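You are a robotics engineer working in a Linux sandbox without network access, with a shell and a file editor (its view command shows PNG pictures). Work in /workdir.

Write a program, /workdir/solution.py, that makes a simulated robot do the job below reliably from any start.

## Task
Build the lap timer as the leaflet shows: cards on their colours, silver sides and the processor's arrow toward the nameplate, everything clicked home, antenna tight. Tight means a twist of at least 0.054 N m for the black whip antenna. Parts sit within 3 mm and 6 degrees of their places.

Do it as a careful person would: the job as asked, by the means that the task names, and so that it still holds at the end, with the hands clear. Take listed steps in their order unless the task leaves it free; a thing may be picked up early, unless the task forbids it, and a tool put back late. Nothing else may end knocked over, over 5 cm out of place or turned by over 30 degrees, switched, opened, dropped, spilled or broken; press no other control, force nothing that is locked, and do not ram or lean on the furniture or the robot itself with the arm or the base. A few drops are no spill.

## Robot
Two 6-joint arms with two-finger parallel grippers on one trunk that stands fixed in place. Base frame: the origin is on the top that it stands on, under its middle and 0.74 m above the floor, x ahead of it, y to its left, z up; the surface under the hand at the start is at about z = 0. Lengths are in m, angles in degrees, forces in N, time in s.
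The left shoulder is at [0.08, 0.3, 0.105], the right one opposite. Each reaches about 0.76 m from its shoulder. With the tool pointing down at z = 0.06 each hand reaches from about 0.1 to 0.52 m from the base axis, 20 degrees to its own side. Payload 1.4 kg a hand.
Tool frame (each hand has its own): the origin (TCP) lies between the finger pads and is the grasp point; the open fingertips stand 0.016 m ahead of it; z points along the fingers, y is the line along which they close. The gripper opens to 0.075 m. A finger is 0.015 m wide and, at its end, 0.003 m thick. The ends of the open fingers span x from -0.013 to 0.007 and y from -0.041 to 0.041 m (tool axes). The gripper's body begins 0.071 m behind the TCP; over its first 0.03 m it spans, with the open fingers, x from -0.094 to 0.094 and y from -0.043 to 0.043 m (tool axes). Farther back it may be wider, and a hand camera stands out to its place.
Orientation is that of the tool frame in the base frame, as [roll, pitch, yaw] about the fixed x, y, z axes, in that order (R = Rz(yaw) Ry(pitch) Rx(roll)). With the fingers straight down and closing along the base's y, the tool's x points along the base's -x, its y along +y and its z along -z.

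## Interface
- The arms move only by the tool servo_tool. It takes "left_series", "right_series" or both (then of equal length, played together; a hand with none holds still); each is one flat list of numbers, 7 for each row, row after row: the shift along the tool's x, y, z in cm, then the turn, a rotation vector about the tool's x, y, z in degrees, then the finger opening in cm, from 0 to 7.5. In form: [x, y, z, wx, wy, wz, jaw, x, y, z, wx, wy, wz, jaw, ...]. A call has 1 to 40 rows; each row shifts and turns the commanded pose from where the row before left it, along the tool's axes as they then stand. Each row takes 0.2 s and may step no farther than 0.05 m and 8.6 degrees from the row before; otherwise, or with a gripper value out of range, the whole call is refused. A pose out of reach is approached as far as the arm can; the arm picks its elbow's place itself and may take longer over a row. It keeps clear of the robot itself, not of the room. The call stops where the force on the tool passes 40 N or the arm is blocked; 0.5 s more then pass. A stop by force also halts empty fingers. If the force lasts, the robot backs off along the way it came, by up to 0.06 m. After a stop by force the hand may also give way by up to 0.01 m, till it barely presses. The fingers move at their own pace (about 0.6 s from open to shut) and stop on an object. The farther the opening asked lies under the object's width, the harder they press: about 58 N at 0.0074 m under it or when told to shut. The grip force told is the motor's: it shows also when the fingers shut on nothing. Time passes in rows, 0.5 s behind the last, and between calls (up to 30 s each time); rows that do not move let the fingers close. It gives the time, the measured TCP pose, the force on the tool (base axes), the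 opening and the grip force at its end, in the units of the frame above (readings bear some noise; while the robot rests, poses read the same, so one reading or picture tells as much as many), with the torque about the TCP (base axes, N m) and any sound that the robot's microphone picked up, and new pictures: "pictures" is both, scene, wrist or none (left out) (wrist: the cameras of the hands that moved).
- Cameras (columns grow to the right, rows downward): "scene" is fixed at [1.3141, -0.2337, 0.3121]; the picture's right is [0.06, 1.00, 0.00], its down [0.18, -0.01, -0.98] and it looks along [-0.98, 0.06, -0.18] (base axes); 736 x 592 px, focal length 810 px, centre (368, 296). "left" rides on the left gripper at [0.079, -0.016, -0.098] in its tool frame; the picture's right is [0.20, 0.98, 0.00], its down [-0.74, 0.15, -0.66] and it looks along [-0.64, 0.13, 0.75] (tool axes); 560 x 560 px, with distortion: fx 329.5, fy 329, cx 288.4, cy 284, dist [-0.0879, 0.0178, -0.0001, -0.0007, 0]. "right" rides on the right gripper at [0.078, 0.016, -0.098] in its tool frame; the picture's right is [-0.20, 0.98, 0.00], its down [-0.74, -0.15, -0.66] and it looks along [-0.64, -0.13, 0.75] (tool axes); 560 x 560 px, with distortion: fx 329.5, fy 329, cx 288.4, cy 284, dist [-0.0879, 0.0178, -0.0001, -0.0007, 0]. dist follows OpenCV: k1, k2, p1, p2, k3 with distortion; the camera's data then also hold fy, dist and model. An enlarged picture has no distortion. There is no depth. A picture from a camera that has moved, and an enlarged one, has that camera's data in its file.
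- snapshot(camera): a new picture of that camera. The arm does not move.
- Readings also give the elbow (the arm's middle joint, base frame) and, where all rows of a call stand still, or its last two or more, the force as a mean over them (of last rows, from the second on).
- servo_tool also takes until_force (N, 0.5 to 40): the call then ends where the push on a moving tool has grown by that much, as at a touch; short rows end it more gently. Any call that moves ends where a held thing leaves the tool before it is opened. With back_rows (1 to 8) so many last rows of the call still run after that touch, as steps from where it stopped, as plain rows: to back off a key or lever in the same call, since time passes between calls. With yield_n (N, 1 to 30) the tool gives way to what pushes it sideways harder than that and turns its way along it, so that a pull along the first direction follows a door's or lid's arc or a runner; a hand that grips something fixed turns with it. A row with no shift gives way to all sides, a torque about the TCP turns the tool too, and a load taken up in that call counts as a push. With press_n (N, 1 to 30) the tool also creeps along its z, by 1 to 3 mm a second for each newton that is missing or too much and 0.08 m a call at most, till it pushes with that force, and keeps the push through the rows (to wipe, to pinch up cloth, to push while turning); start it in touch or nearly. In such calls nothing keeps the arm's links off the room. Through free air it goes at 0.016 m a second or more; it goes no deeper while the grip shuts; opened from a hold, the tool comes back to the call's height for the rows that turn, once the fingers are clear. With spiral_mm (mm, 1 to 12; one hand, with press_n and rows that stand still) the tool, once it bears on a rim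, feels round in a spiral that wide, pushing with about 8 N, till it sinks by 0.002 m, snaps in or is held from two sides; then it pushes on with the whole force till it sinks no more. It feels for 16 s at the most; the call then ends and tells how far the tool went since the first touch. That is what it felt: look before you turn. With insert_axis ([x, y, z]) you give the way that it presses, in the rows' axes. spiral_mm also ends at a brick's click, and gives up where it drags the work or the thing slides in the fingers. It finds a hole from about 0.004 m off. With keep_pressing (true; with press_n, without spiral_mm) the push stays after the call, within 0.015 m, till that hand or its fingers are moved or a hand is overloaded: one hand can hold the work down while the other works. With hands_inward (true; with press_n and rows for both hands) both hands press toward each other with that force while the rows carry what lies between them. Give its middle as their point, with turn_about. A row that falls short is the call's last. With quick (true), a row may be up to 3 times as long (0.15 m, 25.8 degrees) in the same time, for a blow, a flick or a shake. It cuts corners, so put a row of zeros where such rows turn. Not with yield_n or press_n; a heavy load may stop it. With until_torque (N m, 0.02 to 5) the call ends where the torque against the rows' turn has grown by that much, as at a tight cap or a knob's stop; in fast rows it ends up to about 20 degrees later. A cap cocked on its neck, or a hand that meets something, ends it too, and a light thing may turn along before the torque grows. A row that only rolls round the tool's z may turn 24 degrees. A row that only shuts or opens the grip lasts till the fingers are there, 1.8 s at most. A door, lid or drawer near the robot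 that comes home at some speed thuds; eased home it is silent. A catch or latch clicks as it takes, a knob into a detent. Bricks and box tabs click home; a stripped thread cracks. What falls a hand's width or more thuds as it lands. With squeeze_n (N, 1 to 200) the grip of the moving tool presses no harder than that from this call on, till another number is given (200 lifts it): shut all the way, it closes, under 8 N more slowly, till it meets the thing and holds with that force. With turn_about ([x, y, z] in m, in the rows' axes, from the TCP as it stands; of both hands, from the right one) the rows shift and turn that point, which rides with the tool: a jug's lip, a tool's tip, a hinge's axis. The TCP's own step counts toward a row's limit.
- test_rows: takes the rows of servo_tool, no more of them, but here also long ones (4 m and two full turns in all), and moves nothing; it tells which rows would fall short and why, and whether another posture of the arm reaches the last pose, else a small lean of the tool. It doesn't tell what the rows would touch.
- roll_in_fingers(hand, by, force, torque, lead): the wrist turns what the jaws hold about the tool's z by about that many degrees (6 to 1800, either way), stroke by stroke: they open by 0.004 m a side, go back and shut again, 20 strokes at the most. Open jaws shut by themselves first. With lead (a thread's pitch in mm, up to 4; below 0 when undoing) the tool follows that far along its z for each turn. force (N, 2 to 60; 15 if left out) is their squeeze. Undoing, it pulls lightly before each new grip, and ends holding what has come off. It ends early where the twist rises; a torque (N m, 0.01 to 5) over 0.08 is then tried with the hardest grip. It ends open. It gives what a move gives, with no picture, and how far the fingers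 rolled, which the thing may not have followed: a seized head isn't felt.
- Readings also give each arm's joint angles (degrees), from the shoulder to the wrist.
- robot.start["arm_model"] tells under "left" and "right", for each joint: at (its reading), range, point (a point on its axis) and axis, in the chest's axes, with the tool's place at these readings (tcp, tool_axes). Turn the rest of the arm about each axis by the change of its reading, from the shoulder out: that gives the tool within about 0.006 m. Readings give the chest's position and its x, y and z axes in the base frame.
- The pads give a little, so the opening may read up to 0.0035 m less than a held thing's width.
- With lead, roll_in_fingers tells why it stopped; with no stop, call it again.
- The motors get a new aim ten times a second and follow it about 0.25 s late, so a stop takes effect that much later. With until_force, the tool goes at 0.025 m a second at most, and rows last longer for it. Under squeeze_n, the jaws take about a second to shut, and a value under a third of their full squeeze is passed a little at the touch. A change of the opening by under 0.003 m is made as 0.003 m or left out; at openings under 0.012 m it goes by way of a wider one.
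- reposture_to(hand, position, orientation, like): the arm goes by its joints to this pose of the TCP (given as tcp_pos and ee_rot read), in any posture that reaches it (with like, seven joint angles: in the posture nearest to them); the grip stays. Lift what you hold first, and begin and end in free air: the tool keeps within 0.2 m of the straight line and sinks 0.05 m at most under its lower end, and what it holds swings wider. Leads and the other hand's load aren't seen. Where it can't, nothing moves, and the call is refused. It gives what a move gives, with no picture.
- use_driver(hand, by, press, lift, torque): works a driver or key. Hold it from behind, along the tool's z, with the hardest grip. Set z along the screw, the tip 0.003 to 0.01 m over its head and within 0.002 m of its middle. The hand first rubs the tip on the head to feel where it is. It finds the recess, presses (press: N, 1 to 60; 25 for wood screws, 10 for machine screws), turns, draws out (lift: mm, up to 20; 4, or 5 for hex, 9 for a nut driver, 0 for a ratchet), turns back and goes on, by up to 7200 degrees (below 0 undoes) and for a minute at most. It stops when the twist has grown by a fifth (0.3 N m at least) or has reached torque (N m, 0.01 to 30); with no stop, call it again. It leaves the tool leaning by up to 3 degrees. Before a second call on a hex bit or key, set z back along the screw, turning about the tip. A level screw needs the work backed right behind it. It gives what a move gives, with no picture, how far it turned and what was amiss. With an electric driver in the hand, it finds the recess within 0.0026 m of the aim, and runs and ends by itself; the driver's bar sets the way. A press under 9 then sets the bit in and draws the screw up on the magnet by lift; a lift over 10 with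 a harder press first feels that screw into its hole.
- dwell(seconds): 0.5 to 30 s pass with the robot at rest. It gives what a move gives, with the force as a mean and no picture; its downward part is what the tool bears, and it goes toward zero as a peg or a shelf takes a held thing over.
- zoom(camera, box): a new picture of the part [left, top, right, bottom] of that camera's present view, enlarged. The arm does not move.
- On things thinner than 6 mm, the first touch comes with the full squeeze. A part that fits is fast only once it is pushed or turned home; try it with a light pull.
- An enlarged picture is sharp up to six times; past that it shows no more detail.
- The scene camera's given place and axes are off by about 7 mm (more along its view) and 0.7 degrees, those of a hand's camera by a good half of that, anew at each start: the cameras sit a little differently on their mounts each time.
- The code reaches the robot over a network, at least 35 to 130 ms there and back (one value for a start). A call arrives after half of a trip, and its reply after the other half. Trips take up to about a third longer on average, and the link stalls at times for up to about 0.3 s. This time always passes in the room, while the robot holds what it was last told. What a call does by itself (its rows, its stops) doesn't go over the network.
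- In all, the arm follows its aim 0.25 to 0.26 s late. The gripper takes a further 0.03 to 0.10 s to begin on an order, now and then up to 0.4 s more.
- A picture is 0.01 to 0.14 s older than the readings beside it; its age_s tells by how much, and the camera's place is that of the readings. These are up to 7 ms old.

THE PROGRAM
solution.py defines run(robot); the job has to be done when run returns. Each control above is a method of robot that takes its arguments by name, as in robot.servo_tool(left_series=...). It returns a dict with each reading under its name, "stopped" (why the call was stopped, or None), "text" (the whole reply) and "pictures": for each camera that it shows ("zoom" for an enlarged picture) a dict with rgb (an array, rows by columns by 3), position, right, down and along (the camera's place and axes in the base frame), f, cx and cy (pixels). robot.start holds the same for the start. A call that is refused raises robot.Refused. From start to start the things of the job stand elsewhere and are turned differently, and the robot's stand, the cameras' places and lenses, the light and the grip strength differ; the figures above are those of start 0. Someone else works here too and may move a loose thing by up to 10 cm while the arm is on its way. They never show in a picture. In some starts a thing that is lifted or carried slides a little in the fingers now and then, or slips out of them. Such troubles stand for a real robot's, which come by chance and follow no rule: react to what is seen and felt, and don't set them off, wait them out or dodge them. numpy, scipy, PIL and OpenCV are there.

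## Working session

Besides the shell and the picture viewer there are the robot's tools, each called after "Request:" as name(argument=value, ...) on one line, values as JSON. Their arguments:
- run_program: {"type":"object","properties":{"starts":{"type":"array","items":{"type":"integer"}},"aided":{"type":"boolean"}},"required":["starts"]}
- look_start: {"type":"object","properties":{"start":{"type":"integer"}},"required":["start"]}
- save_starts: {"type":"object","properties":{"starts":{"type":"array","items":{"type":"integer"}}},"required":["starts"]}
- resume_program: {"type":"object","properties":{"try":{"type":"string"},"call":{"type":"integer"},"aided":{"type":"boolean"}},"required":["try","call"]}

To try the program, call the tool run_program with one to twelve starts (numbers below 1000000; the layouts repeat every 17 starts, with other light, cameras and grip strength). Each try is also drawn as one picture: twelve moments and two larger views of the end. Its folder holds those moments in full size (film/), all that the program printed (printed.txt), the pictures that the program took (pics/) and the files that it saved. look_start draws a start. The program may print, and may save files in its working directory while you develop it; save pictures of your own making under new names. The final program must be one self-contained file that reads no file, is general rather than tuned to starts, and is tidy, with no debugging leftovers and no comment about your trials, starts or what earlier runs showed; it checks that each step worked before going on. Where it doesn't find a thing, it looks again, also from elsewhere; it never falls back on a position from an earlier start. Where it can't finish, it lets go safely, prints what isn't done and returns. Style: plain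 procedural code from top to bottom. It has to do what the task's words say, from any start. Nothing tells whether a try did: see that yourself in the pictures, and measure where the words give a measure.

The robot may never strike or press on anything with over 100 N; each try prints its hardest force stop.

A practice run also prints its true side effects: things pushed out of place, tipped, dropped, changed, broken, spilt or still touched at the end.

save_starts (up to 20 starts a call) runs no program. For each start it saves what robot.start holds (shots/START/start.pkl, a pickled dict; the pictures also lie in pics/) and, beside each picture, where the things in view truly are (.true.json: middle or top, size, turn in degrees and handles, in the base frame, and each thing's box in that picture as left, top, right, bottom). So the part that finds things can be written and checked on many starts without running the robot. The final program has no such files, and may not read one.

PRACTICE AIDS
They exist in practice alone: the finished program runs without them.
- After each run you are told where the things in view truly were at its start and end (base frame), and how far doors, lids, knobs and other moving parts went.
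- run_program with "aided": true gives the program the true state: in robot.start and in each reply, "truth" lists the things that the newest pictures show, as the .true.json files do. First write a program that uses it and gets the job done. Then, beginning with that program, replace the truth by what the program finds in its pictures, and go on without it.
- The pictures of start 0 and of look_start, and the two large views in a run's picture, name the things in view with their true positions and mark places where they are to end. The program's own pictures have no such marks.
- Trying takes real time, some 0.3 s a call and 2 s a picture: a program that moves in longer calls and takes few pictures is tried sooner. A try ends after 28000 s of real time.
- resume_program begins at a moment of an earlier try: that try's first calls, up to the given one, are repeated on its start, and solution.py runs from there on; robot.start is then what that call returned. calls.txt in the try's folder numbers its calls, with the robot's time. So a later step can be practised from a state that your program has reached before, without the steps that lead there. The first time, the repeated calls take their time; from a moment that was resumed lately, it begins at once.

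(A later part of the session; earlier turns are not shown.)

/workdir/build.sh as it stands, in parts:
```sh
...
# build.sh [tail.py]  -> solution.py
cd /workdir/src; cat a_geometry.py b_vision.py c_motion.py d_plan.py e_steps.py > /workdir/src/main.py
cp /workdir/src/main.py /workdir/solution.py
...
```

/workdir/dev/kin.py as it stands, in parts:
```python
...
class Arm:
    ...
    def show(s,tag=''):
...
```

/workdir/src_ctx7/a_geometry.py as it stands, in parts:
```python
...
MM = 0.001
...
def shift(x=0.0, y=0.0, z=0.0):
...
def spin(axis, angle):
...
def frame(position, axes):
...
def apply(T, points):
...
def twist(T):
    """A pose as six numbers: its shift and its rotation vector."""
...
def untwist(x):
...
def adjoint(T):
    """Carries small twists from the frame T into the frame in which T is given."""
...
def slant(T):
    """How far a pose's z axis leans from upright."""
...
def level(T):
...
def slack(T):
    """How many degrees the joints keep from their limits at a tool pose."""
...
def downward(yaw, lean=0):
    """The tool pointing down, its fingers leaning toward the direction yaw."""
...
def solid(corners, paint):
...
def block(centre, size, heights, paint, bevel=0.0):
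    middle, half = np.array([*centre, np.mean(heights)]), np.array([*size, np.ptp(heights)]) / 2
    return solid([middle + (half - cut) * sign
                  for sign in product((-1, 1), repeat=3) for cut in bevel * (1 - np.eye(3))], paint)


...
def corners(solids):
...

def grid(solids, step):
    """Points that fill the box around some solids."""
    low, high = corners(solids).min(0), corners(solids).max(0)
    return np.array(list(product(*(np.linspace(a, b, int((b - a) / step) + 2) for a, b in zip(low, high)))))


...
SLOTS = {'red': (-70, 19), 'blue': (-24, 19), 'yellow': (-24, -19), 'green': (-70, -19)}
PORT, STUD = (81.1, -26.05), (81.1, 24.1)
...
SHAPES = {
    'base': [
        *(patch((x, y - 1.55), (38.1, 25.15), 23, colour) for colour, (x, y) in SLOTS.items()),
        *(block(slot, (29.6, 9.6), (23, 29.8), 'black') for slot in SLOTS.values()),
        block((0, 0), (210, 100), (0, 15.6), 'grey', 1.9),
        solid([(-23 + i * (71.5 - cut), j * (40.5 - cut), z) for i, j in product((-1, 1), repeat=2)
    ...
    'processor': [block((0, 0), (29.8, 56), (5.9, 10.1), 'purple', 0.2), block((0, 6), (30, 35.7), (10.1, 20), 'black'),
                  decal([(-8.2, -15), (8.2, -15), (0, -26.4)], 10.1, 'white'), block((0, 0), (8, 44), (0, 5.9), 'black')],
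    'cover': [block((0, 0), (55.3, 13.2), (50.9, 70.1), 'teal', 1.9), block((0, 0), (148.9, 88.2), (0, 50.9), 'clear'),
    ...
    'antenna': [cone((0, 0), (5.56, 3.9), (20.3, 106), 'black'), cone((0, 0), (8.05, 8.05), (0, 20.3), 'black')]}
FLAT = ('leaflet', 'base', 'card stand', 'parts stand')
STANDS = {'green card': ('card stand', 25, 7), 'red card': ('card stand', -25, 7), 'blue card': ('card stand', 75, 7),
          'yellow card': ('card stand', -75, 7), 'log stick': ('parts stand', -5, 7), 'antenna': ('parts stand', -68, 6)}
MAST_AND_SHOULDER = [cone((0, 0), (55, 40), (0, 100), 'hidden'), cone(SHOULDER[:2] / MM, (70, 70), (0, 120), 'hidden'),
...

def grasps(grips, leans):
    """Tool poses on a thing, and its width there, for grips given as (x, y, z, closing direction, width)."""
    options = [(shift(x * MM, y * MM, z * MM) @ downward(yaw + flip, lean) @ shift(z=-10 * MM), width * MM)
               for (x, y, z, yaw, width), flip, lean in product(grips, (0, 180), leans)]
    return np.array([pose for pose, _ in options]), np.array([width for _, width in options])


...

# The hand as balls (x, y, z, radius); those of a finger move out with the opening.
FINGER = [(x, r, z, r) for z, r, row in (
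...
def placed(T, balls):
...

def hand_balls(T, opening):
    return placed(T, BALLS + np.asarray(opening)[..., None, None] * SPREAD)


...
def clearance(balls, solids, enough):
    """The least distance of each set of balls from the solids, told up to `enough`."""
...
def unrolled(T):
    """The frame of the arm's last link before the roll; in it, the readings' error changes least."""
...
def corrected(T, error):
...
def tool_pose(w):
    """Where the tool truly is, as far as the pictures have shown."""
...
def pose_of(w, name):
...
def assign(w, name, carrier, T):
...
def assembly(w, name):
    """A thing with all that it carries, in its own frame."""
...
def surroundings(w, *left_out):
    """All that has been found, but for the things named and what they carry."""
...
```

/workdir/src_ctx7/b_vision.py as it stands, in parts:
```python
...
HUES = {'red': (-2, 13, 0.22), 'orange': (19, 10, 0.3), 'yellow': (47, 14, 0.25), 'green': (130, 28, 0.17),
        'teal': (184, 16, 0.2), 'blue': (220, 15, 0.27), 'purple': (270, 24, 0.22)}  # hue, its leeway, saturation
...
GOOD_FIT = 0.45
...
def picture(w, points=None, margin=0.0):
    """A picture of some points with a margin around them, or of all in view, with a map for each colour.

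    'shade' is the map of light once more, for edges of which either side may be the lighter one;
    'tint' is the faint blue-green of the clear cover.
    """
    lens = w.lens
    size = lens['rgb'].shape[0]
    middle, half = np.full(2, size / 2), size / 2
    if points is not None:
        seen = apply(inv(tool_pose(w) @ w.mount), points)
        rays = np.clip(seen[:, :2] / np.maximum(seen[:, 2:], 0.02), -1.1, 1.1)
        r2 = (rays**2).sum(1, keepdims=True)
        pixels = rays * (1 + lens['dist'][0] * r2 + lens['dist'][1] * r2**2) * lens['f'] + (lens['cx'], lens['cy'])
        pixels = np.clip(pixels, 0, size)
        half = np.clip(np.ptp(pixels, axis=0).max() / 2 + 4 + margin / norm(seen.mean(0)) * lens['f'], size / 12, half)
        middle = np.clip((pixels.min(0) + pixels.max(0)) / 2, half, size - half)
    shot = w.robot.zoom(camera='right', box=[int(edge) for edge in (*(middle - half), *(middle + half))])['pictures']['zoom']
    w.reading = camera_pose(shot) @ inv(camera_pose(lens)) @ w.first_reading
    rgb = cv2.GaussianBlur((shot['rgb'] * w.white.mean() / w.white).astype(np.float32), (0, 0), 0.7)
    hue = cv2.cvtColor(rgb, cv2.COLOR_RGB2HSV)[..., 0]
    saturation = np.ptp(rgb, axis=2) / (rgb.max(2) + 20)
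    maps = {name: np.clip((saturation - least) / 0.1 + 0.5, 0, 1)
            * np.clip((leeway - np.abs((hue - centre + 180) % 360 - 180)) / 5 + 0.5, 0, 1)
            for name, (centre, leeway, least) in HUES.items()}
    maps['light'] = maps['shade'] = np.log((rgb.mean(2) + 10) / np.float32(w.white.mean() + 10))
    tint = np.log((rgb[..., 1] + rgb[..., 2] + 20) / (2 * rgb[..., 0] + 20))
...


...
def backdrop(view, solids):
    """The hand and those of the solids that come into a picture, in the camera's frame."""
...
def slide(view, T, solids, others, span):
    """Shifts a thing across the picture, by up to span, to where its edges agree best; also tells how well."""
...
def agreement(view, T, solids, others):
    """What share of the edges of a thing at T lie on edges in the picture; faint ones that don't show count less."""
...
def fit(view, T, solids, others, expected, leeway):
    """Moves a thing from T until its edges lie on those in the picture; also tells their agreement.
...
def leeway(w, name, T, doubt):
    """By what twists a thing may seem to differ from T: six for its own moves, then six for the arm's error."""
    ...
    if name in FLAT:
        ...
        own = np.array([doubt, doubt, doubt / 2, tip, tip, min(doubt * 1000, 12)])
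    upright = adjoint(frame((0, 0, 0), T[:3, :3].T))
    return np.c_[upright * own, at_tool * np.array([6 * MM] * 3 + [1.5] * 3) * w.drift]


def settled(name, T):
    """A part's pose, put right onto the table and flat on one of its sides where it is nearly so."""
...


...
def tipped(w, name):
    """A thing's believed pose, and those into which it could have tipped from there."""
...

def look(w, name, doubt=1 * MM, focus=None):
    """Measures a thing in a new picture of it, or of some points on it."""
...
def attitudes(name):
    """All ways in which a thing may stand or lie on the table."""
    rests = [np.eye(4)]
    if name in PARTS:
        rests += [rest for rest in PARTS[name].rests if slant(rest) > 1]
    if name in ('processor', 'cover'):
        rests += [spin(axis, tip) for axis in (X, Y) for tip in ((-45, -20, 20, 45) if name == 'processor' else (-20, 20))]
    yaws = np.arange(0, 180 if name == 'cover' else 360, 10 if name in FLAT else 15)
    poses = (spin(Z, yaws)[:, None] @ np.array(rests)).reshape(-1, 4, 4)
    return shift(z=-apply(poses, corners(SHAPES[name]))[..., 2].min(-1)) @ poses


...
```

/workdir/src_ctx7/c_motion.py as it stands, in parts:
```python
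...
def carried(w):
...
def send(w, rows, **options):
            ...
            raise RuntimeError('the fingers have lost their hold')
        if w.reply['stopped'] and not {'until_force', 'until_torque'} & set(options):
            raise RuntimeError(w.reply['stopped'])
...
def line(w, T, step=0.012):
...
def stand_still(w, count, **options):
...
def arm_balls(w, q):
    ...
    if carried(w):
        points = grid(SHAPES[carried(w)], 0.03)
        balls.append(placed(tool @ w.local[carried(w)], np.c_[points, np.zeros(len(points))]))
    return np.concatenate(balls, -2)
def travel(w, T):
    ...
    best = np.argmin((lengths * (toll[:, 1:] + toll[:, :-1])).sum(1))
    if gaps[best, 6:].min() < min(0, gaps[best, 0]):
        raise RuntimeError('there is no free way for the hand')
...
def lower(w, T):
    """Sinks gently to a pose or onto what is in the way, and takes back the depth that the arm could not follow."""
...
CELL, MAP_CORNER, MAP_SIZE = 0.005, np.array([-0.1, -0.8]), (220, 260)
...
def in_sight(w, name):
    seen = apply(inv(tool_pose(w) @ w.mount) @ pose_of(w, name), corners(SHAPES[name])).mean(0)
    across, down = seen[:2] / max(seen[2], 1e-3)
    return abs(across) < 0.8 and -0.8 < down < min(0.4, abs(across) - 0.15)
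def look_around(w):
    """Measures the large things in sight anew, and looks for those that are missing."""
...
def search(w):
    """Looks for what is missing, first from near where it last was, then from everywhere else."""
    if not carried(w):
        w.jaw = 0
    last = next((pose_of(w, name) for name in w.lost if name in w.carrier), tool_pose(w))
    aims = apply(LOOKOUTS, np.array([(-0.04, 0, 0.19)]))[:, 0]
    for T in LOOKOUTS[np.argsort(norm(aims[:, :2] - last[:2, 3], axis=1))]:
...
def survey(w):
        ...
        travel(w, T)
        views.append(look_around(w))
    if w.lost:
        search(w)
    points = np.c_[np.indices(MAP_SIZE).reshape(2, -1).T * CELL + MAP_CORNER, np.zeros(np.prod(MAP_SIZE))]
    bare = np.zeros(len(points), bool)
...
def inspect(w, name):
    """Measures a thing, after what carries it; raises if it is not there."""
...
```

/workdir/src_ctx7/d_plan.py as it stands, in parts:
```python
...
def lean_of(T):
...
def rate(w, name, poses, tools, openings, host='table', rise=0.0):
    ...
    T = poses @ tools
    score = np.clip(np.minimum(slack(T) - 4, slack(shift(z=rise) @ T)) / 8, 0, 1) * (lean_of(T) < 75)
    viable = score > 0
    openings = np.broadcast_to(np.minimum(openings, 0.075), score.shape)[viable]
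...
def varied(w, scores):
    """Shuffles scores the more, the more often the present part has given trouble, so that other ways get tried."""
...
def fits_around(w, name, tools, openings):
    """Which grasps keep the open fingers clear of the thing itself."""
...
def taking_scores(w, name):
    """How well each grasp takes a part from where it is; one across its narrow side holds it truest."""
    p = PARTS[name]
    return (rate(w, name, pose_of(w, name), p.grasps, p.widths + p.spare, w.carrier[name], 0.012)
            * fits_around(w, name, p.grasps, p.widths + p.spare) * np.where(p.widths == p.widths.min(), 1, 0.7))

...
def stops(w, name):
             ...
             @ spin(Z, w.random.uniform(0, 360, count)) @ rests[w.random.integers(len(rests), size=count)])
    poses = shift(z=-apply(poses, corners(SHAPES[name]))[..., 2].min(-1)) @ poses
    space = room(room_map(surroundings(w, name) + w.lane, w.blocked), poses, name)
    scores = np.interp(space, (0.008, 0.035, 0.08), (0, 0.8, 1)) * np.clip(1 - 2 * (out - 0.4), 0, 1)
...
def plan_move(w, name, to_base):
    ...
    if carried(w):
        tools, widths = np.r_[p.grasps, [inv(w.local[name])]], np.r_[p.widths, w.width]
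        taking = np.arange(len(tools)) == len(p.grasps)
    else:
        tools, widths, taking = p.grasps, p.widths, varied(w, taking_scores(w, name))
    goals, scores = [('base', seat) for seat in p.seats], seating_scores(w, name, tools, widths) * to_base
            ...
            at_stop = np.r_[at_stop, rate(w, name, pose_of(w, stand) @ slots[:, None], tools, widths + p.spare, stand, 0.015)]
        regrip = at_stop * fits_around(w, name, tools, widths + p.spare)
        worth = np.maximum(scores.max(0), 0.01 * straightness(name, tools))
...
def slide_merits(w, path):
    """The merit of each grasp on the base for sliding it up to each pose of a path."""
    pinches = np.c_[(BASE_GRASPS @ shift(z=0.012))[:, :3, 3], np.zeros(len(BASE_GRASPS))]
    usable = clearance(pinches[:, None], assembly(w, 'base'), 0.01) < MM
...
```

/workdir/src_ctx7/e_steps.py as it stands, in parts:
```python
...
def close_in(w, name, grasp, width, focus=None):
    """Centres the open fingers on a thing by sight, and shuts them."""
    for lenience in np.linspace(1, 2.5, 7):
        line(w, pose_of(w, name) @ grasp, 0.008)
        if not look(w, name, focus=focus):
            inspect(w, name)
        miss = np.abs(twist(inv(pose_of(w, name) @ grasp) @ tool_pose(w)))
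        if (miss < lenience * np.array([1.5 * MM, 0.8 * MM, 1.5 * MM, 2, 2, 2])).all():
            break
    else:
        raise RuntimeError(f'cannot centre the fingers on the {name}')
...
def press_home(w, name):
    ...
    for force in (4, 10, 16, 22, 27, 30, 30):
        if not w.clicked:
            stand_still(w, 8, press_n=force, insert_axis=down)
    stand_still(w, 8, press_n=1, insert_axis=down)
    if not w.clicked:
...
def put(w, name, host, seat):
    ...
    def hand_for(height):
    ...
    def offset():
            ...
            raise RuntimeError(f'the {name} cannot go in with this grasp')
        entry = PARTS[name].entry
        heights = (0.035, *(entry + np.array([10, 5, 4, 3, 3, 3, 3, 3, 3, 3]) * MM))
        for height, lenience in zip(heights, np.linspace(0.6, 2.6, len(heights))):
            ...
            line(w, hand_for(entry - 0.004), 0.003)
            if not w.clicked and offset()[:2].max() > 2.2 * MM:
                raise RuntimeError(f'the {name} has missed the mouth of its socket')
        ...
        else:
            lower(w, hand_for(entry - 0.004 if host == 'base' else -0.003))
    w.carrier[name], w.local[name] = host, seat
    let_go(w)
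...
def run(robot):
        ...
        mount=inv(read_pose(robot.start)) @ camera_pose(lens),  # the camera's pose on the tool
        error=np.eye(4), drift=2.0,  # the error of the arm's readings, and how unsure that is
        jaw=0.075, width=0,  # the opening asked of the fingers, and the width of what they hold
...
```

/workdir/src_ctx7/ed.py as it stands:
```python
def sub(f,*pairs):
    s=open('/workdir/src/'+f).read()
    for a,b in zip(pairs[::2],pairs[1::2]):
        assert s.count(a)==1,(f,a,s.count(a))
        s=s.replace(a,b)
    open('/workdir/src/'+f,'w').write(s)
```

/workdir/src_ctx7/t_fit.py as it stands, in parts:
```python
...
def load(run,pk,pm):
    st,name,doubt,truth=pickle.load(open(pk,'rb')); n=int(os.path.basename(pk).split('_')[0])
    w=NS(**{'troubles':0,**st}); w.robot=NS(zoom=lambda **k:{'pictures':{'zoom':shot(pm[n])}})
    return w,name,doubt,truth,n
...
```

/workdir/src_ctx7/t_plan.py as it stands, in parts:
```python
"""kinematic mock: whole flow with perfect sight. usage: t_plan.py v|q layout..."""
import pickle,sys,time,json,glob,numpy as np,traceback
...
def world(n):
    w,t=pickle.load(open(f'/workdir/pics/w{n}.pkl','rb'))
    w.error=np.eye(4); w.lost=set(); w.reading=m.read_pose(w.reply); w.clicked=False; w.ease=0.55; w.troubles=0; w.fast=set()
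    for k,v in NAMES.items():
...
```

```bash
cd /workdir/src; PYTHONPATH=. python3 - <<'E'
from ed import sub
s=open('a_geometry.py').read()
a=s.index('def grasps(grips, leans):'); b=s.index('# The hand as balls')
new='''def pinch(point, yaw, width, merit=1.0, bite=6, steepest=180):
    """Grasps that close on a point along the direction yaw, at all leans, with the tips `bite` beyond the point.

    Each is the tool's pose on the thing, the thing's width there, and how true a hold it gives.
    """
    return [(shift(*np.array(point) * MM) @ downward(yaw + flip, lean) @ shift(z=(bite - 16) * MM), width * MM, merit)
            for flip, lean in product((0, 180), np.arange(-steepest, steepest + 1, 7.5))]


def part(seat, entry, pinches, rests, falls=(), turns=(0,), spare=16):
    """entry: how deep it goes in; rests: how it may be laid on the table, as turns about x and y; falls: how else it may
    come to lie; turns: how it may be turned in its seat; spare: how much wider than the part the fingers open."""
    grasps, widths, merits = map(np.array, zip(*pinches))
    lies = np.array([spin(X, a) @ spin(Y, b) for a, b in (*rests, *falls)])
    return SimpleNamespace(seats=shift(*np.array(seat) * MM) @ spin(Z, turns), entry=entry * MM, grasps=grasps, widths=widths,
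                           merits=merits, rests=lies[:len(rests)], lies=lies, spare=spare * MM)


# The parts, in the leaflet's order.
ON_FACE, ON_EDGE = [(90, 0), (-90, 0)], [(0, 90), (0, -90)]
PARTS = {
    **{colour + ' card': part((*slot, 24.5), 5.3, pinch((0, 0, 30), 0, 8) + pinch((0, 0, 30), 90, 28, 0.7)
                              + pinch((0, 0, 28), 90, 28, 0.4, 0), ON_FACE, [*ON_EDGE, (180, 0)])
       for colour, slot in SLOTS.items()},
    'processor': part((26, 0, 24.2), 5.6, pinch((0, 4, 13), 90, 30) + pinch((0, 6, 20.5), 90, 30, 0.6)
                      + pinch((0, 6, 20.5), 0, 35.7, 0.7) + pinch((0, 0, 10.5), 0, 56, 0.4),
                      [(0, 0), *ON_EDGE, (180, 0)], [(0, 25), (0, -25)]),
    'cover': part((-23, 0, 15.6), 7.4, pinch((0, 0, 62), 0, 13.3) + pinch((0, 0, 62), 90, 55.3, 0.7),
                  [(0, 0)], ON_FACE, (0, 180)),
    'log stick': part((*PORT, 17.7), 8.3, pinch((0, 0, 39), 0, 8.8) + pinch((0, 0, 39), 90, 17.5, 0.7)
                      + pinch((0, 0, 36), 90, 17.5, 0.4, 0), ON_FACE, ON_EDGE),
    'antenna': part((*STUD, 19.5), 7.5, [grasp for yaw in (0, 45, 90, 135) for grasp in pinch((0, 0, 56), yaw, 9.6)]
                    + pinch((0, 0, 56), 90, 9.6, 0.5, 2.5), [(92.8, 0)], (), np.arange(0, 360, 30), 36)}
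BASE_GRASPS, BASE_WIDTHS, _ = map(np.array, zip(*(
    grasp for *point, yaw, width in
    [(26, 0, 30.5, 90, 13.2), (26, 0, 30.5, 0, 50), (*PORT, 25, 0, 11), (-23, 0, 78, 0, 13.3), (-23, 0, 78, 90, 55.3),
     *((*slot, z, yaw, width) for z in (30.5, 31.7) for slot in SLOTS.values() for yaw, width in ((0, 9.6), (90, 29.6)))]
    for grasp in pinch(point, yaw, width, steepest=60))))

'''
open('a_geometry.py','w').write(s[:a]+new+s[b:])
sub('a_geometry.py',"block((0, 0), (8, 44), (0, 5.9), 'black')]","block((0, 0), (4.6, 44), (0, 5.9), 'black')]",
'''def grid(solids, step):''','''def middle(name, T):
    return apply(T, corners(SHAPES[name])).mean(-2)


def grounded(name, T):
    """A pose, raised or lowered until the thing touches the table."""
    return shift(z=-apply(T, corners(SHAPES[name]))[..., 2].min(-1)) @ T


def grid(solids, step):''',
'''def hand_balls(T, opening):''','''def specks(points):
    return np.c_[points, np.zeros(len(points))]


def hand_balls(T, opening):''')

s=open('b_vision.py').read()
a=s.index('def settled(name, T):'); b=s.index('def look(w, name')
new='''def resting(name, T, turn):
    """The poses in which a part at T would lie flat on the table, turning by less than so many degrees."""
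    poses = [level(T @ inv(lie)) @ lie for lie in PARTS[name].lies if slant(T @ inv(lie)) < turn]
    return [grounded(name, shift(*middle(name, T) - middle(name, flat)) @ flat) for flat in poses]


def settled(w, name, T):
    """A part's pose, put right onto the table and flat on it where it is nearly so and nothing is under it."""
    down = next(iter(resting(name, T, 3)), grounded(name, T))
    free = clearance(specks(apply(down, grid(SHAPES[name], 0.02))), surroundings(w, name), MM) > -2 * MM
    return down if free and T[2, 3] - down[2, 3] < 0.01 else T


def register(w, name, expected, seen, leeways):
    """Takes in a sighting: shares the surprise between the thing's place and the arm's error."""
    carrier = w.carrier.get(name, 'table')
    if carrier == 'hand':
        assign(w, name, carrier, seen)
        return
    shares = np.linalg.pinv(leeways) @ twist(inv(expected) @ seen)
    T = seen @ untwist(-leeways[:, 6:] @ shares[6:])
    if carrier == 'table':
        T = level(T) if name in FLAT else settled(w, name, T)
    change = T @ inv(seen) if name in (*FLAT, 'cover') else shift(*middle(name, T) - middle(name, seen))
    link = unrolled(w.reading)
    w.error = inv(link) @ change @ tool_pose(w) @ inv(w.reading) @ link
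    w.drift = 0.15 if name in FLAT else max(0.15, 0.6 * w.drift)
    assign(w, name, carrier, T)


def stray(w, name, doubt):
    """How far from where it is believed a thing may show."""
    if w.carrier[name] == 'hand':
        return 2.5 * doubt
    return 2.5 * doubt + w.drift * (0.012 + 0.05 * norm((pose_of(w, name) - tool_pose(w))[:3, 3]))


def variants(w, view, name):
    """A thing's believed pose, and others from which to try a fit: nearer and farther, or tipped."""
    T = pose_of(w, name)
    if name in FLAT:
        return shift(*np.outer(view.camera[:3, 2], (0, -7, 7, -14, 14)) * MM) @ T
    if w.carrier[name] == 'hand':
        pivot, turns = tool_pose(w) @ shift(z=0.01), spin(Y, (0, -12, 12, -25, 25, -45, 45))
    else:
        angles = (-4, 4) if name == 'cover' else (-18, 18)
        pivot, turns = level(T) @ shift(z=T[2, 3]), np.r_[[np.eye(4)], spin(X, angles), spin(Y, angles)]
    return pivot @ turns @ inv(pivot) @ T


def measure(w, view, name, doubt):
    """Measures a thing that should be within about `doubt` of where it is believed; tells whether it is there."""
    def fit_near(start, expected, leeways, bonus):
        start, _ = slide(view, start, solids, others, stray(w, name, doubt))
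        seen, quality = fit(view, start, solids, others, expected, leeways)
        results.append((seen, quality + bonus))

    view.camera = tool_pose(w) @ w.mount
    T, solids = pose_of(w, name), assembly(w, name)
    others, leeways = backdrop(view, surroundings(w, name)), leeway(w, name, T, doubt)
    results = [fit(view, T, solids, others, T, leeways)]
    if w.carrier[name] == 'hand':  # it counts as having slipped only where that fits clearly better
        results.append((T, agreement(view, T, solids, others) + 0.06))
    if results[0][1] < 0.75:
        fit_near(T, T, leeways, 0)
    if w.carrier[name] == 'table' and name == 'processor':  # it rocks on its connector
        for start in resting(name, T, 30):
            fit_near(start, start, leeways, 0.02)
    for start in variants(w, view, name):
        if max(quality for _, quality in results) < 0.65:
            fit_near(start, start, 4 * leeways, -0.1)
    seen, quality = max(results, key=lambda result: result[1])
    if quality >= GOOD_FIT:
        register(w, name, T, seen, leeways)
    return quality >= GOOD_FIT


'''
open('b_vision.py','w').write(s[:a]+new+s[b:])
sub('b_vision.py','''    rests = [np.eye(4)]
    if name in PARTS:
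        rests += [rest for rest in PARTS[name].rests if slant(rest) > 1]
    if name in ('processor', 'cover'):
        rests += [spin(axis, tip) for axis in (X, Y) for tip in ((-45, -20, 20, 45) if name == 'processor' else (-20, 20))]
    yaws = np.arange(0, 180 if name == 'cover' else 360, 10 if name in FLAT else 15)
    poses = (spin(Z, yaws)[:, None] @ np.array(rests)).reshape(-1, 4, 4)
    return shift(z=-apply(poses, corners(SHAPES[name]))[..., 2].min(-1)) @ poses
''','''    lies = [np.eye(4)]
    if name in PARTS:
        lies += [lie for lie in PARTS[name].lies if slant(lie) > 1]
    if name == 'processor':
        lies += [*spin(X, (-45, -20, 20, 45)), *spin(Y, (-48, 48))]
    if name == 'cover':
        lies += [*spin(X, (-20, 20)), *spin(Y, (-20, 20))]
    yaws = np.arange(0, 180 if name == 'cover' else 360, 10 if name in FLAT else 15)
    return grounded(name, (spin(Z, yaws)[:, None] @ np.array(lies)).reshape(-1, 4, 4))
''',
'''    middle, half = np.full(2, size / 2), size / 2''','''    centre, half = np.full(2, size / 2), size / 2''',
'''        middle = np.clip((pixels''','''        centre = np.clip((pixels''',
'''(*(middle - half), *(middle + half))''','''(*(centre - half), *(centre + half))''',
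'''np.abs((hue - centre + 180)''','''np.abs((hue - own + 180)''',
'''for name, (centre, leeway, least) in HUES''','''for name, (own, leeway, least) in HUES''')
sub('a_geometry.py','''    middle, half = np.array([*centre, np.mean(heights)]), np.array([*size, np.ptp(heights)]) / 2
    return solid([middle + (half''','''    centre, half = np.array([*centre, np.mean(heights)]), np.array([*size, np.ptp(heights)]) / 2
    return solid([centre + (half''')

sub('c_motion.py',"if w.reply['stopped'] and not {'until_force', 'until_torque'} & set(options):","if w.reply['stopped'] and not options:",
'''        points = grid(SHAPES[carried(w)], 0.03)
        balls.append(placed(tool @ w.local[carried(w)], np.c_[points, np.zeros(len(points))]))''',
'''        balls.append(placed(tool @ w.local[carried(w)], specks(grid(SHAPES[carried(w)], 0.03))))''',
"if gaps[best, 6:].min() < min(0, gaps[best, 0]):","if gaps[best, 6:].min() < min(0, gaps[best, 0]) - 4 * MM:",
'''    seen = apply(inv(tool_pose(w) @ w.mount) @ pose_of(w, name), corners(SHAPES[name])).mean(0)
''','''    seen = middle(name, inv(tool_pose(w) @ w.mount) @ pose_of(w, name))
''',
'''    if not carried(w):
        w.jaw = 0
    last =''','''    if not carried(w):
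        w.jaw = 0
    w.error, w.drift = w.usual_error, max(w.drift, 1)
    last =''',
'''        views.append(look_around(w))
''','''        views.append(look_around(w))
    w.usual_error = w.error
''',
"points = np.c_[np.indices(MAP_SIZE).reshape(2, -1).T * CELL + MAP_CORNER, np.zeros(np.prod(MAP_SIZE))]","points = np.c_[np.indices(MAP_SIZE).reshape(2, -1).T * CELL + MAP_CORNER, np.zeros(np.prod(MAP_SIZE))]")
sub('d_plan.py','''    score = np.clip(np.minimum(slack(T) - 4, slack(shift(z=rise) @ T)) / 8, 0, 1) * (lean_of(T) < 75)
''','''    reading = corrected(T, inv(w.error))
    score = np.clip(np.minimum(slack(reading) - 4, slack(shift(z=rise) @ reading)) / 8, 0, 1) * (lean_of(T) < 75)
''',
'''    """How well each grasp takes a part from where it is; one across its narrow side holds it truest."""''','''    """How well each grasp takes a part from where it is."""''',
"* np.where(p.widths == p.widths.min(), 1, 0.7))","* p.merits)",
'''    poses = shift(z=-apply(poses, corners(SHAPES[name]))[..., 2].min(-1)) @ poses
    space''','''    poses = grounded(name, poses)
    space''',
'''    pinches = np.c_[(BASE_GRASPS @ shift(z=0.012))[:, :3, 3], np.zeros(len(BASE_GRASPS))]''','''    pinches = specks((BASE_GRASPS @ shift(z=0.012))[:, :3, 3])''',
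'''        tools, widths = np.r_[p.grasps, [inv(w.local[name])]], np.r_[p.widths, w.width]
''','''        tools, widths, merits = np.r_[p.grasps, [inv(w.local[name])]], np.r_[p.widths, w.width], np.r_[p.merits, 0]
''',
'''        tools, widths, taking = p.grasps, p.widths, varied(w, taking_scores(w, name))''','''        tools, widths, merits, taking = p.grasps, p.widths, p.merits, varied(w, taking_scores(w, name))''',
'''        regrip = at_stop * fits_around(w, name, tools, widths + p.spare)''','''        regrip = at_stop * fits_around(w, name, tools, widths + p.spare) * merits''')
sub('e_steps.py','''    for lenience in np.linspace(1, 2.5, 7):
        line(w, pose_of(w, name) @ grasp, 0.008)
        if not look(w, name, focus=focus):
            inspect(w, name)
        miss = np.abs(twist(inv(pose_of(w, name) @ grasp) @ tool_pose(w)))
        if (miss < lenience * np.array([1.5 * MM, 0.8 * MM, 1.5 * MM, 2, 2, 2])).all():
            break
''','''    lag = np.zeros(3)
    for lenience in np.linspace(1, 2.5, 7):
        line(w, pose_of(w, name) @ grasp, 0.008)
        lag += (pose_of(w, name) @ grasp - tool_pose(w))[:3, 3]
        if norm(lag) > 0.016:
            raise RuntimeError(f'something keeps the fingers from the {name}')
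        if not look(w, name, focus=focus):
            inspect(w, name)
        miss = np.abs(twist(inv(pose_of(w, name) @ grasp) @ tool_pose(w)))
        if (miss < lenience * np.array([1.5 * MM, 0.8 * MM, 1.5 * MM, 2, 2, 2])).all():
            break
''',
'''        if not w.clicked:
            stand_still(w, 8, press_n=force, insert_axis=down)
''','''        if not w.clicked and not w.reply['stopped']:
            stand_still(w, 8, press_n=force, insert_axis=down)
''',
'''        entry = PARTS[name].entry
''','''        entry = PARTS[name].entry + 0.003 * (host != 'base')
''',
"offset()[:2].max() > 2.2 * MM","offset()[:2].max() > 3 * MM",
'''            lower(w, hand_for(entry - 0.004 if host == 'base' else -0.003))
''','''            lower(w, hand_for(-0.001 if host == 'base' else -0.003))
            if offset()[Z] > 0.65 * PARTS[name].entry:
                raise RuntimeError(f'the {name} has not gone in')
''',
"error=np.eye(4), drift=2.0,  #","error=np.eye(4), usual_error=np.eye(4), drift=2.0,  #")
E
../build.sh dbg.py; python3 t_fit.py one 029_start46 186 189:base 193:base 197:base; grep -n "look processor" ../runs/029_start50/log.txt | head -30
```

```text
1661 /workdir/solution.py
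186 base table True [0.53, 0.53, 0.54, 0.83] [-12.1  -1.7  -1.5   0.4   0.1  -0.5] [nan nan nan  0.]
189 base table True [0.51, 0.52, 0.54, 0.75, 0.45, 0.74, 0.28] [-11.5   0.1   0.7   0.6   0.3  -0.1] [nan nan nan  0.]
193 base table True [0.54, 0.54, 0.53, 0.77] [-8.1  0.4  0.7  0.4 -0.1  0.1] [nan nan nan  0.]
197 base table True [0.56, 0.56, 0.59, 0.79] [-7.1 -0.1  0.4  0.2 -0.4 -0.1] [nan nan nan  0.]
316:    #224 look processor d5 dr1.00 q 0.00 0.02 0.18 0.19 0.30 0.14 0.00 FAIL [ 0.  0. -0.  0. -0.  0.] | err [-69.8  68.1   6.6] yaw -14.5 tilt 18.6/25
317:    #225 look processor d15 dr1.00 q 0.02 0.10 0.16 0.17 0.48 0.19 0.00 FAIL [ 0.  0.  0.  0.  0. -0.] | err [-69.8  68.1   6.6] yaw -14.5 tilt 18.6/25
338:    #237 look processor d5 dr1.00 q 0.90 OK [ 5.7 -1.8  6.8 -1.2 -0.8 -0.2] | err [2.9 4.6 1.6] yaw 4.0 tilt 25.2/25
340:    #239 look processor d1 dr0.70 q 0.92 OK [ 0.1  0.9  0.6  0.2  0.1 -0.7] | err [2.9 4.6 1.5] yaw 3.6 tilt 25.1/25
343:      #241 look processor d1 dr0.51 q 0.93 OK [-0.3  0.5 -0.1  0.5  0.2 -0.8] | err [2.9 4.6 1.3] yaw 3.0 tilt 25.0/25
345:      #243 look processor d1 dr0.33 q 0.33 0.49 0.53 0.23 0.44 0.28 0.93 OK [ 0.  -0.5 -0.3 -0.  12.1  0.6] | err [3.2 4.8 1.3] yaw 3.2 tilt 15.3/12
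347:      #245 look processor d1 dr0.43 q 0.27 0.45 0.70 0.21 0.12 0.32 0.89 OK [-1.2  0.5 -1.2  0.4 12.1 -0. ] | err [2.6 4.8 0.9] yaw 4.0 tilt 6.8/0
349:      #247 look processor d1 dr0.48 q 0.28 0.48 0.52 0.24 0.11 0.53 0.85 OK [-0.4  0.6 -0.8  0.9  9.6 -0.3] | err [3.3 5.3 0. ] yaw 3.7 tilt 0.0/9
351:      #249 look processor d1 dr0.47 q 0.24 0.49 0.50 0.16 0.11 0.56 0.73 OK [-2.4 -0.5 -1.8  0.3 16.  -0.4] | err [3.3 5.3 0.6] yaw 3.4 tilt 10.7/25
353:      #251 look processor d1 dr0.58 q 0.54 0.55 0.60 0.17 0.14 0.36 0.17 OK [ 1.   0.1 -1.5  0.6 -0.8  0.1] | err [3.3 5.4 0.7] yaw 3.5 tilt 10.3/25
358:    #255 look processor d2 dr0.48 q 0.68 0.68 OK [-0.5  1.3 -1.6  0.2 -0.2 -0. ] | inbase est [140.9 131.1  37.5] true [131.8 136.2  37. ] yaw -176.0/-178.0 tilt 9.6/23
366:    #259 look processor d2 dr1.00 q 0.89 OK [ 1.2  0.2  0.9  0.2 -0.  -0.2] | inbase est [190.9 155.5  40.9] true [182.6 161.7  42. ] yaw 145.4/145.0 tilt 0.2/14
374:    #266 look processor d5 dr1.00 q 0.38 0.53 0.90 OK [ 4.2  4.6 -2.6  8.  12.4  3.8] | err [-4.2  4.8  3.4] yaw 2.7 tilt 13.6/25
383:    #270 look processor d5 dr1.00 q 0.85 OK [-3.7 -2.5 -6.   0.4  1.6  1.6] | err [-2.5  5.4  3.7] yaw 4.4 tilt 15.0/25
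385:    #272 look processor d1 dr0.76 q 0.47 0.66 OK [-6.3 -4.8 -0.6 -0.6 -0.3 -0. ] | err [-2.2  5.5  3.6] yaw 4.4 tilt 14.7/25
388:      #274 look processor d1 dr0.52 q 0.50 0.63 0.64 0.29 0.41 0.38 0.45 OK [-3.1 -2.1  0.2  0.1  0.1 -0.2] | err [-1.9  5.8  3.6] yaw 4.2 tilt 14.7/25
390:      #276 look processor d1 dr0.33 q 0.69 0.69 OK [-0.3  0.  -0.1  0.1 -0.  -0.1] | err [-1.8  5.8  3.6] yaw 4.1 tilt 14.8/25
392:      #278 look processor d1 dr0.21 q 0.71 0.71 OK [-0.2 -0.3  0.4  0.1 -0.  -0.1] | err [-1.8  5.9  3.7] yaw 4.1 tilt 14.8/25
394:      #280 look processor d1 dr0.16 q 0.72 0.72 OK [-0.1 -0.3 -0.2 -0.  -0.  -0. ] | err [-1.7  6.   3.6] yaw 4.0 tilt 14.8/25
396:      #282 look processor d1 dr0.16 q 0.73 0.73 OK [-0.1 -0.1 -1.7  0.  -0.1 -0.1] | err [-1.5  6.   3.6] yaw 3.9 tilt 14.7/25
411:    #289 look processor d5 dr0.54 q 0.22 0.61 0.61 0.60 0.60 0.61 0.62 OK [16.9  8.5  3.2 -1.4  1.1 -2. ] | err [-4.   4.8  3. ] yaw 4.0 tilt 15.2/25
413:    #291 look processor d1 dr0.49 q 0.38 0.58 0.64 0.43 0.43 0.19 0.39 OK [-4.4 -0.8  1.   0.6 -0.5  0.5] | err [-3.5  4.9  3.2] yaw 4.3 tilt 15.0/25
416:      #293 look processor d1 dr0.36 q 0.52 0.51 0.59 0.27 0.39 0.35 0.29 OK [-1.9 -0.6  0.4  1.1 -0.7  0.4] | err [-3.   5.1  3.5] yaw 4.5 tilt 14.9/25
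418:      #295 look processor d1 dr0.25 q 0.74 0.74 OK [-0.9 -0.  -0.4  0.9  0.3 -0.5] | err [-2.8  5.3  3.7] yaw 4.1 tilt 15.4/25
420:      #297 look processor d1 dr0.18 q 0.77 OK [-0.   0.4  0.4  0.3  0.1 -0.3] | err [-2.8  5.2  3.8] yaw 3.8 tilt 15.7/25
422:      #299 look processor d1 dr0.16 q 0.77 OK [-0.4 -0.2 -0.   0.1  0.  -0.1] | err [-2.6  5.3  3.8] yaw 3.7 tilt 15.7/25
424:      #301 look processor d1 dr0.16 q 0.75 OK [-0.3 -0.2 -0.7 -0.1 -0.  -0.1] | err [-2.4  5.3  3.7] yaw 3.6 tilt 15.6/25
426:      #303 look processor d1 dr0.16 q 0.75 0.75 OK [-0.3 -0.1 -0.8 -0.   0.  -0. ] | err [-2.2  5.2  3.7] yaw 3.6 tilt 15.6/25
442:    #311 look processor d5 dr0.98 q 0.21 0.81 OK [15.2 11.9  6.5  1.9  0.4 -2.5] | err [-2.2  3.3  4. ] yaw 5.3 tilt 17.2/25
444:    #313 look processor d1 dr0.73 q 0.82 OK [-1.1 -6.3 -3.4 -0.3 -0.1  0. ] | err [-2.   3.5  4. ] yaw 5.3 tilt 17.0/25
```

```bash
cd /workdir/src; PYTHONPATH=. python3 - <<'E'
from ed import sub
sub('b_vision.py','''    upright = adjoint(frame((0, 0, 0), T[:3, :3].T))
    return np.c_[upright * own, at_tool * np.array([6 * MM] * 3 + [1.5] * 3) * w.drift]
''','''    arm = np.array([6 * MM] * 3 + [1.5] * 3) * w.drift
    if name not in LARGE:
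        own[3:], arm[3:] = np.hypot(own[3:], arm[3:]), 0
    return np.c_[adjoint(frame((0, 0, 0), T[:3, :3].T)) * own, at_tool * arm]
''',
"if name in (*FLAT, 'cover') else","if name in LARGE else")
sub('a_geometry.py',"""FLAT = ('leaflet', 'base', 'card stand', 'parts stand')
""","""FLAT = ('leaflet', 'base', 'card stand', 'parts stand')
LARGE = (*FLAT, 'cover')  # only these tell by how much the arm's readings are turned
""")
s=open('t_fit.py').read().replace("{'troubles':0,**st}","{'troubles':0,'usual_error':np.eye(4),**st}"); open('t_fit.py','w').write(s)
s=open('t_plan.py').read().replace("w.error=np.eye(4);","w.error=w.usual_error=np.eye(4);"); open('t_plan.py','w').write(s)
E
../build.sh dbg.py; python3 t_fit.py one 029_start50 237 239 241 243 245 247 249 251 266 270; cat fitall.sh t_cmp.py; (OMP_NUM_THREADS=1 python3 t_plan.py q 0 1 2 3 4 5 6 7 8 > /tmp/p1.txt 2>&1 &  OMP_NUM_THREADS=1 python3 t_plan.py q 9 10 11 12 13 15 16 > /tmp/p2.txt 2>&1; wait); cat /tmp/p1.txt /tmp/p2.txt
```

```text
1664 /workdir/solution.py
237 processor table True [0.9, 0.43, 0.87] [ 5.6 -1.5  6.8  0.9 -0.5 -1.2] [nan nan nan  0.]
239 processor table True [0.91, 0.34, 0.91] [-0.3  1.1  0.4  1.6  0.1 -1.6] [nan nan nan  0.]
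241 processor table True [0.93, 0.32, 0.9] [-0.3  0.7 -0.1  1.5  0.1 -1.3] [nan nan nan  0.]
243 processor table True [0.33, 0.48, 0.39, 0.46, 0.53, 0.22, 0.45, 0.33, 0.93] [ 0.  -0.5 -0.4 -0.  12.1  0.6] [nan nan nan 0.9]
245 processor table True [0.27, 0.45, 0.87, 0.51] [-2.3  0.6 -1.6  1.6 15.2 -0.2] [nan nan nan  0.]
247 processor table True [0.28, 0.48, 0.83, 0.55] [ 0.3  0.6 -0.6  1.3  6.6 -0.5] [nan nan nan -9.]
249 processor table True [0.24, 0.49, 0.49, 0.36, 0.25, 0.49, 0.15, 0.11, 0.47, 0.73] [-2.5 -0.5 -1.8  0.3 16.  -0.4] [nan nan nan -9.]
251 processor table True [0.54, 0.55, 0.41, 0.18, 0.6, 0.18, 0.14, 0.34, 0.17] [ 1.   0.1 -1.5  0.6 -0.7  0.1] [ nan  nan  nan -15.]
266 processor table True [0.4, 0.52, 0.52, 0.49, 0.28, 0.9] [ 4.2  4.6 -2.6  8.  12.4  3.8] [  nan   nan   nan -10.2]
270 processor table True [0.85, 0.5, 0.37] [-3.7 -2.5 -6.   0.4  1.6  1.6] [ nan  nan  nan -9.8]
#!/bin/bash
# fitall.sh tag run...
cd /workdir/src; t=$1; shift; rm -f /tmp/fit_${t}_*; printf '%s\n' "$@" | OMP_NUM_THREADS=1 xargs -P2 -I{} python3 t_fit.py all /tmp/fit_${t}_{}.pkl {}
import sys,pickle,glob,numpy as np
np.set_printoptions(precision=1,suppress=True,linewidth=200)
def L(t): return {(r.run,r.n,r.name):r for f in glob.glob(f'/tmp/fit_{t}_*.pkl') for r in pickle.load(open(f,'rb'))}
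A,B=L(sys.argv[1]),L(sys.argv[2]); ks=sorted(set(A)&set(B))
cls=lambda r:(r.name.split()[-1] if 'stand' not in r.name else 'stand',r.carrier.split()[-1])
import warnings; warnings.simplefilter('ignore')
for c in sorted({cls(A[k]) for k in ks}):
    kk=[k for k in ks if cls(A[k])==c]
    print(c,len(kk),*(f"| fail {sum(not X[k].ok for k in kk)} q {np.mean([X[k].q for k in kk]):.2f} e{np.nanmean(np.abs([X[k].e for k in kk]),0)}" for X in (A,B)))
n=0
for k in ks:
    a,b=A[k],B[k]
    if a.ok!=b.ok or np.abs(a.d-b.d).max()>float(sys.argv[3]):
        n+=1
        if n<40: print(k[0][4:],k[1],k[2][:6],a.carrier[:5],f'{a.q:.2f}',a.d,a.e[3].round(),'|',f'{b.q:.2f}',b.d,b.e[3].round())
print(n)
0 left [] 7s calls 250 rows 1337 pics 89 slack (3.8, 'grip base')
    slide 16 (485,-108,0 h91 s0 r466)->(345,-308,0 h31 s0 r285) goal (345,-308,0 h31 s0 r285); put yellow card lean-15/15 w8 base; put cover lean-45/45 w13 table(481,-151,0 h157 s0 r447)
1 left [] 5s calls 258 rows 1590 pics 98 slack (3.1, 'grip processor')
    slide 10 (567,-139,0 h69 s0 r532)->(407,-299,0 h84 s0 r347) goal (407,-299,0 h84 s0 r347); put processor lean-23/23 w36 base; pull (767,-158,0 h-23 s0 r721); pull (726,-167,0 h-23 s0 r679); pull (684,-175,0 h-23 s0 r637); put cover lean-53/53 w13 table(509,-99,0 h-7 s0 r493); put cover lean-15/15 w13 base
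2 left [] 5s calls 264 rows 1622 pics 95 slack (3.6, 'grip base')
    slide 20 (556,-188,0 h-95 s0 r508)->(396,-208,0 h100 s0 r348) goal (396,-208,0 h100 s0 r348); pull (732,-14,0 h-179 s0 r730); pull (694,-31,0 h-179 s0 r688); put cover lean-60/60 w13 table(559,-118,0 h-89 s0 r532); put cover lean-23/23 w55 base
3 left [] 29s calls 221 rows 1271 pics 83 slack (6.0, 'put antenna')
    slide 4 (277,-200,0 h-179 s0 r239)->(317,-180,0 h166 s0 r284) goal (317,-180,0 h166 s0 r284); put log stick lean-22/22 w9 base; put antenna lean-52/52 w10 base
4 left [] 7s calls 256 rows 1577 pics 95 slack (4.6, 'grip cover')
    slide 14 (552,-232,0 h-110 s0 r497)->(372,-312,0 h-170 s0 r312) goal (372,-312,0 h-170 s0 r312); put red card lean-7/7 w28 base; put blue card lean-8/8 w28 base; put yellow card lean-8/8 w28 base; put green card lean-8/8 w28 base; put processor lean-15/15 w30 base; pull (733,-138,0 h-49 s0 r692); pull (692,-148,0 h-49 s0 r650); put cover lean-52/52 w55 table(542,-145,0 h-0 s0 r506); put cover lean-23/23 w13 base
5 left [] 11s calls 257 rows 1395 pics 92 slack (3.5, 'put antenna')
    slide 17 (475,-76,0 h76 s0 r472)->(335,-296,0 h16 s0 r275) goal (335,-296,0 h16 s0 r275); put yellow card lean-7/7 w28 base; pull (701,-62,0 h-135 s0 r684); put cover lean-60/60 w13 table(425,-92,0 h-75 s0 r420)
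6 left [] 6s calls 261 rows 1525 pics 98 slack (3.1, 'grip base')
    slide 11 (451,-111,0 h-47 s0 r434)->(371,-251,0 h-92 s0 r315) goal (371,-251,0 h-92 s0 r315); put processor lean-23/23 w36 base; pull (722,36,0 h175 s0 r742); pull (684,17,0 h175 s0 r700); pull (647,-2,0 h175 s0 r658); put cover lean-60/60 w13 table(458,-31,0 h161 s0 r480); put cover lean-15/15 w13 base
7 left [] 6s calls 256 rows 1432 pics 89 slack (4.5, 'put antenna')
    put cover lean-15/15 w13 table(206,100,0 h-79 s0 r425); slide 22 (745,-85,0 h45 s0 r718)->(365,-325,0 h45 s0 r306) goal (365,-325,0 h45 s0 r306); put processor lean-15/15 w30 base
8 left [] 12s calls 275 rows 1432 pics 95 slack (4.1, 'put antenna')
    put processor lean0/0 w30 table(221,108,0 h73 s0 r439); put cover lean-30/30 w13 table(311,125,0 h89 s0 r494); slide 22 (494,46,0 h-5 s0 r555)->(354,-294,0 h40 s0 r294) goal (354,-294,0 h40 s0 r294); put yellow card lean-7/7 w28 base; put processor lean-15/15 w30 base; put cover lean-15/15 w13 base
9 left [] 8s calls 266 rows 1655 pics 98 slack (5.1, 'grip cover')
    slide 18 (506,-45,0 h180 s0 r514)->(406,-265,0 h90 s0 r348) goal (406,-265,0 h90 s0 r348); put processor lean-15/15 w36 base; pull (730,1,0 h-99 s0 r734); pull (691,-16,0 h-99 s0 r692); pull (653,-34,0 h-99 s0 r650); put cover lean-60/60 w55 table(398,-45,0 h-28 s0 r424)
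10 left [] 14s calls 283 rows 1616 pics 95 slack (5.2, 'grip log stick')
    put processor lean-8/8 w30 table(251,-36,0 h-81 s0 r326); slide 28 (467,31,0 h10 s0 r525)->(367,-249,0 h-140 s0 r311) goal (367,-249,0 h-140 s0 r311); put red card lean-8/8 w28 base; put blue card lean-7/7 w28 base; put yellow card lean-7/7 w28 base; put green card lean-7/7 w28 base; put processor lean-15/15 w30 base; put cover lean-60/60 w55 table(279,-17,0 h22 s0 r358)
11 left [] 2s calls 204 rows 1089 pics 79 slack (6.5, 'put antenna')
    put log stick lean-23/23 w9 base; put antenna lean-45/45 w10 base
12 left [] 5s calls 253 rows 1576 pics 95 slack (3.4, 'grip antenna')
    slide 10 (539,-25,0 h88 s0 r552)->(379,-205,0 h88 s0 r333) goal (379,-205,0 h88 s0 r333); put processor lean-15/15 w30 base; pull (719,-110,0 h63 s0 r686); pull (678,-121,0 h63 s0 r644); put cover lean-60/60 w55 table(304,-10,0 h172 s0 r379)
13 left [] 8s calls 270 rows 1352 pics 93 slack (3.2, 'put antenna')
    slide 29 (457,16,0 h-174 s0 r507)->(457,-4,0 h51 s0 r495) goal (237,-104,0 h6 s0 r264); slide 18 (457,-4,0 h51 s0 r495)->(237,-104,0 h6 s0 r264) goal (237,-104,0 h6 s0 r264); put processor lean-15/15 w30 base; put cover lean-53/53 w55 table(497,-274,0 h43 s0 r438)
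15 left [] 7s calls 269 rows 1458 pics 101 slack (3.5, 'grip cover')
    slide 9 (499,-143,0 h45 s0 r466)->(359,-303,0 h45 s0 r299) goal (359,-303,0 h45 s0 r299); put processor lean-45/45 w36 table(455,-124,0 h40 s0 r433); pull (700,-66,0 h164 s0 r681); pull (660,-81,0 h164 s0 r639); put cover lean-53/53 w13 table(465,-129,0 h164 s0 r440)
16 left [] 6s calls 255 rows 1427 pics 95 slack (3.5, 'put antenna')
    slide 12 (518,-217,0 h7 s0 r465)->(338,-297,0 h37 s0 r278) goal (338,-297,0 h37 s0 r278); pull (723,-82,0 h-104 s0 r698); pull (683,-95,0 h-104 s0 r656); put cover lean-60/60 w55 table(509,-99,0 h-7 s0 r493); put cover lean-15/15 w13 base
```

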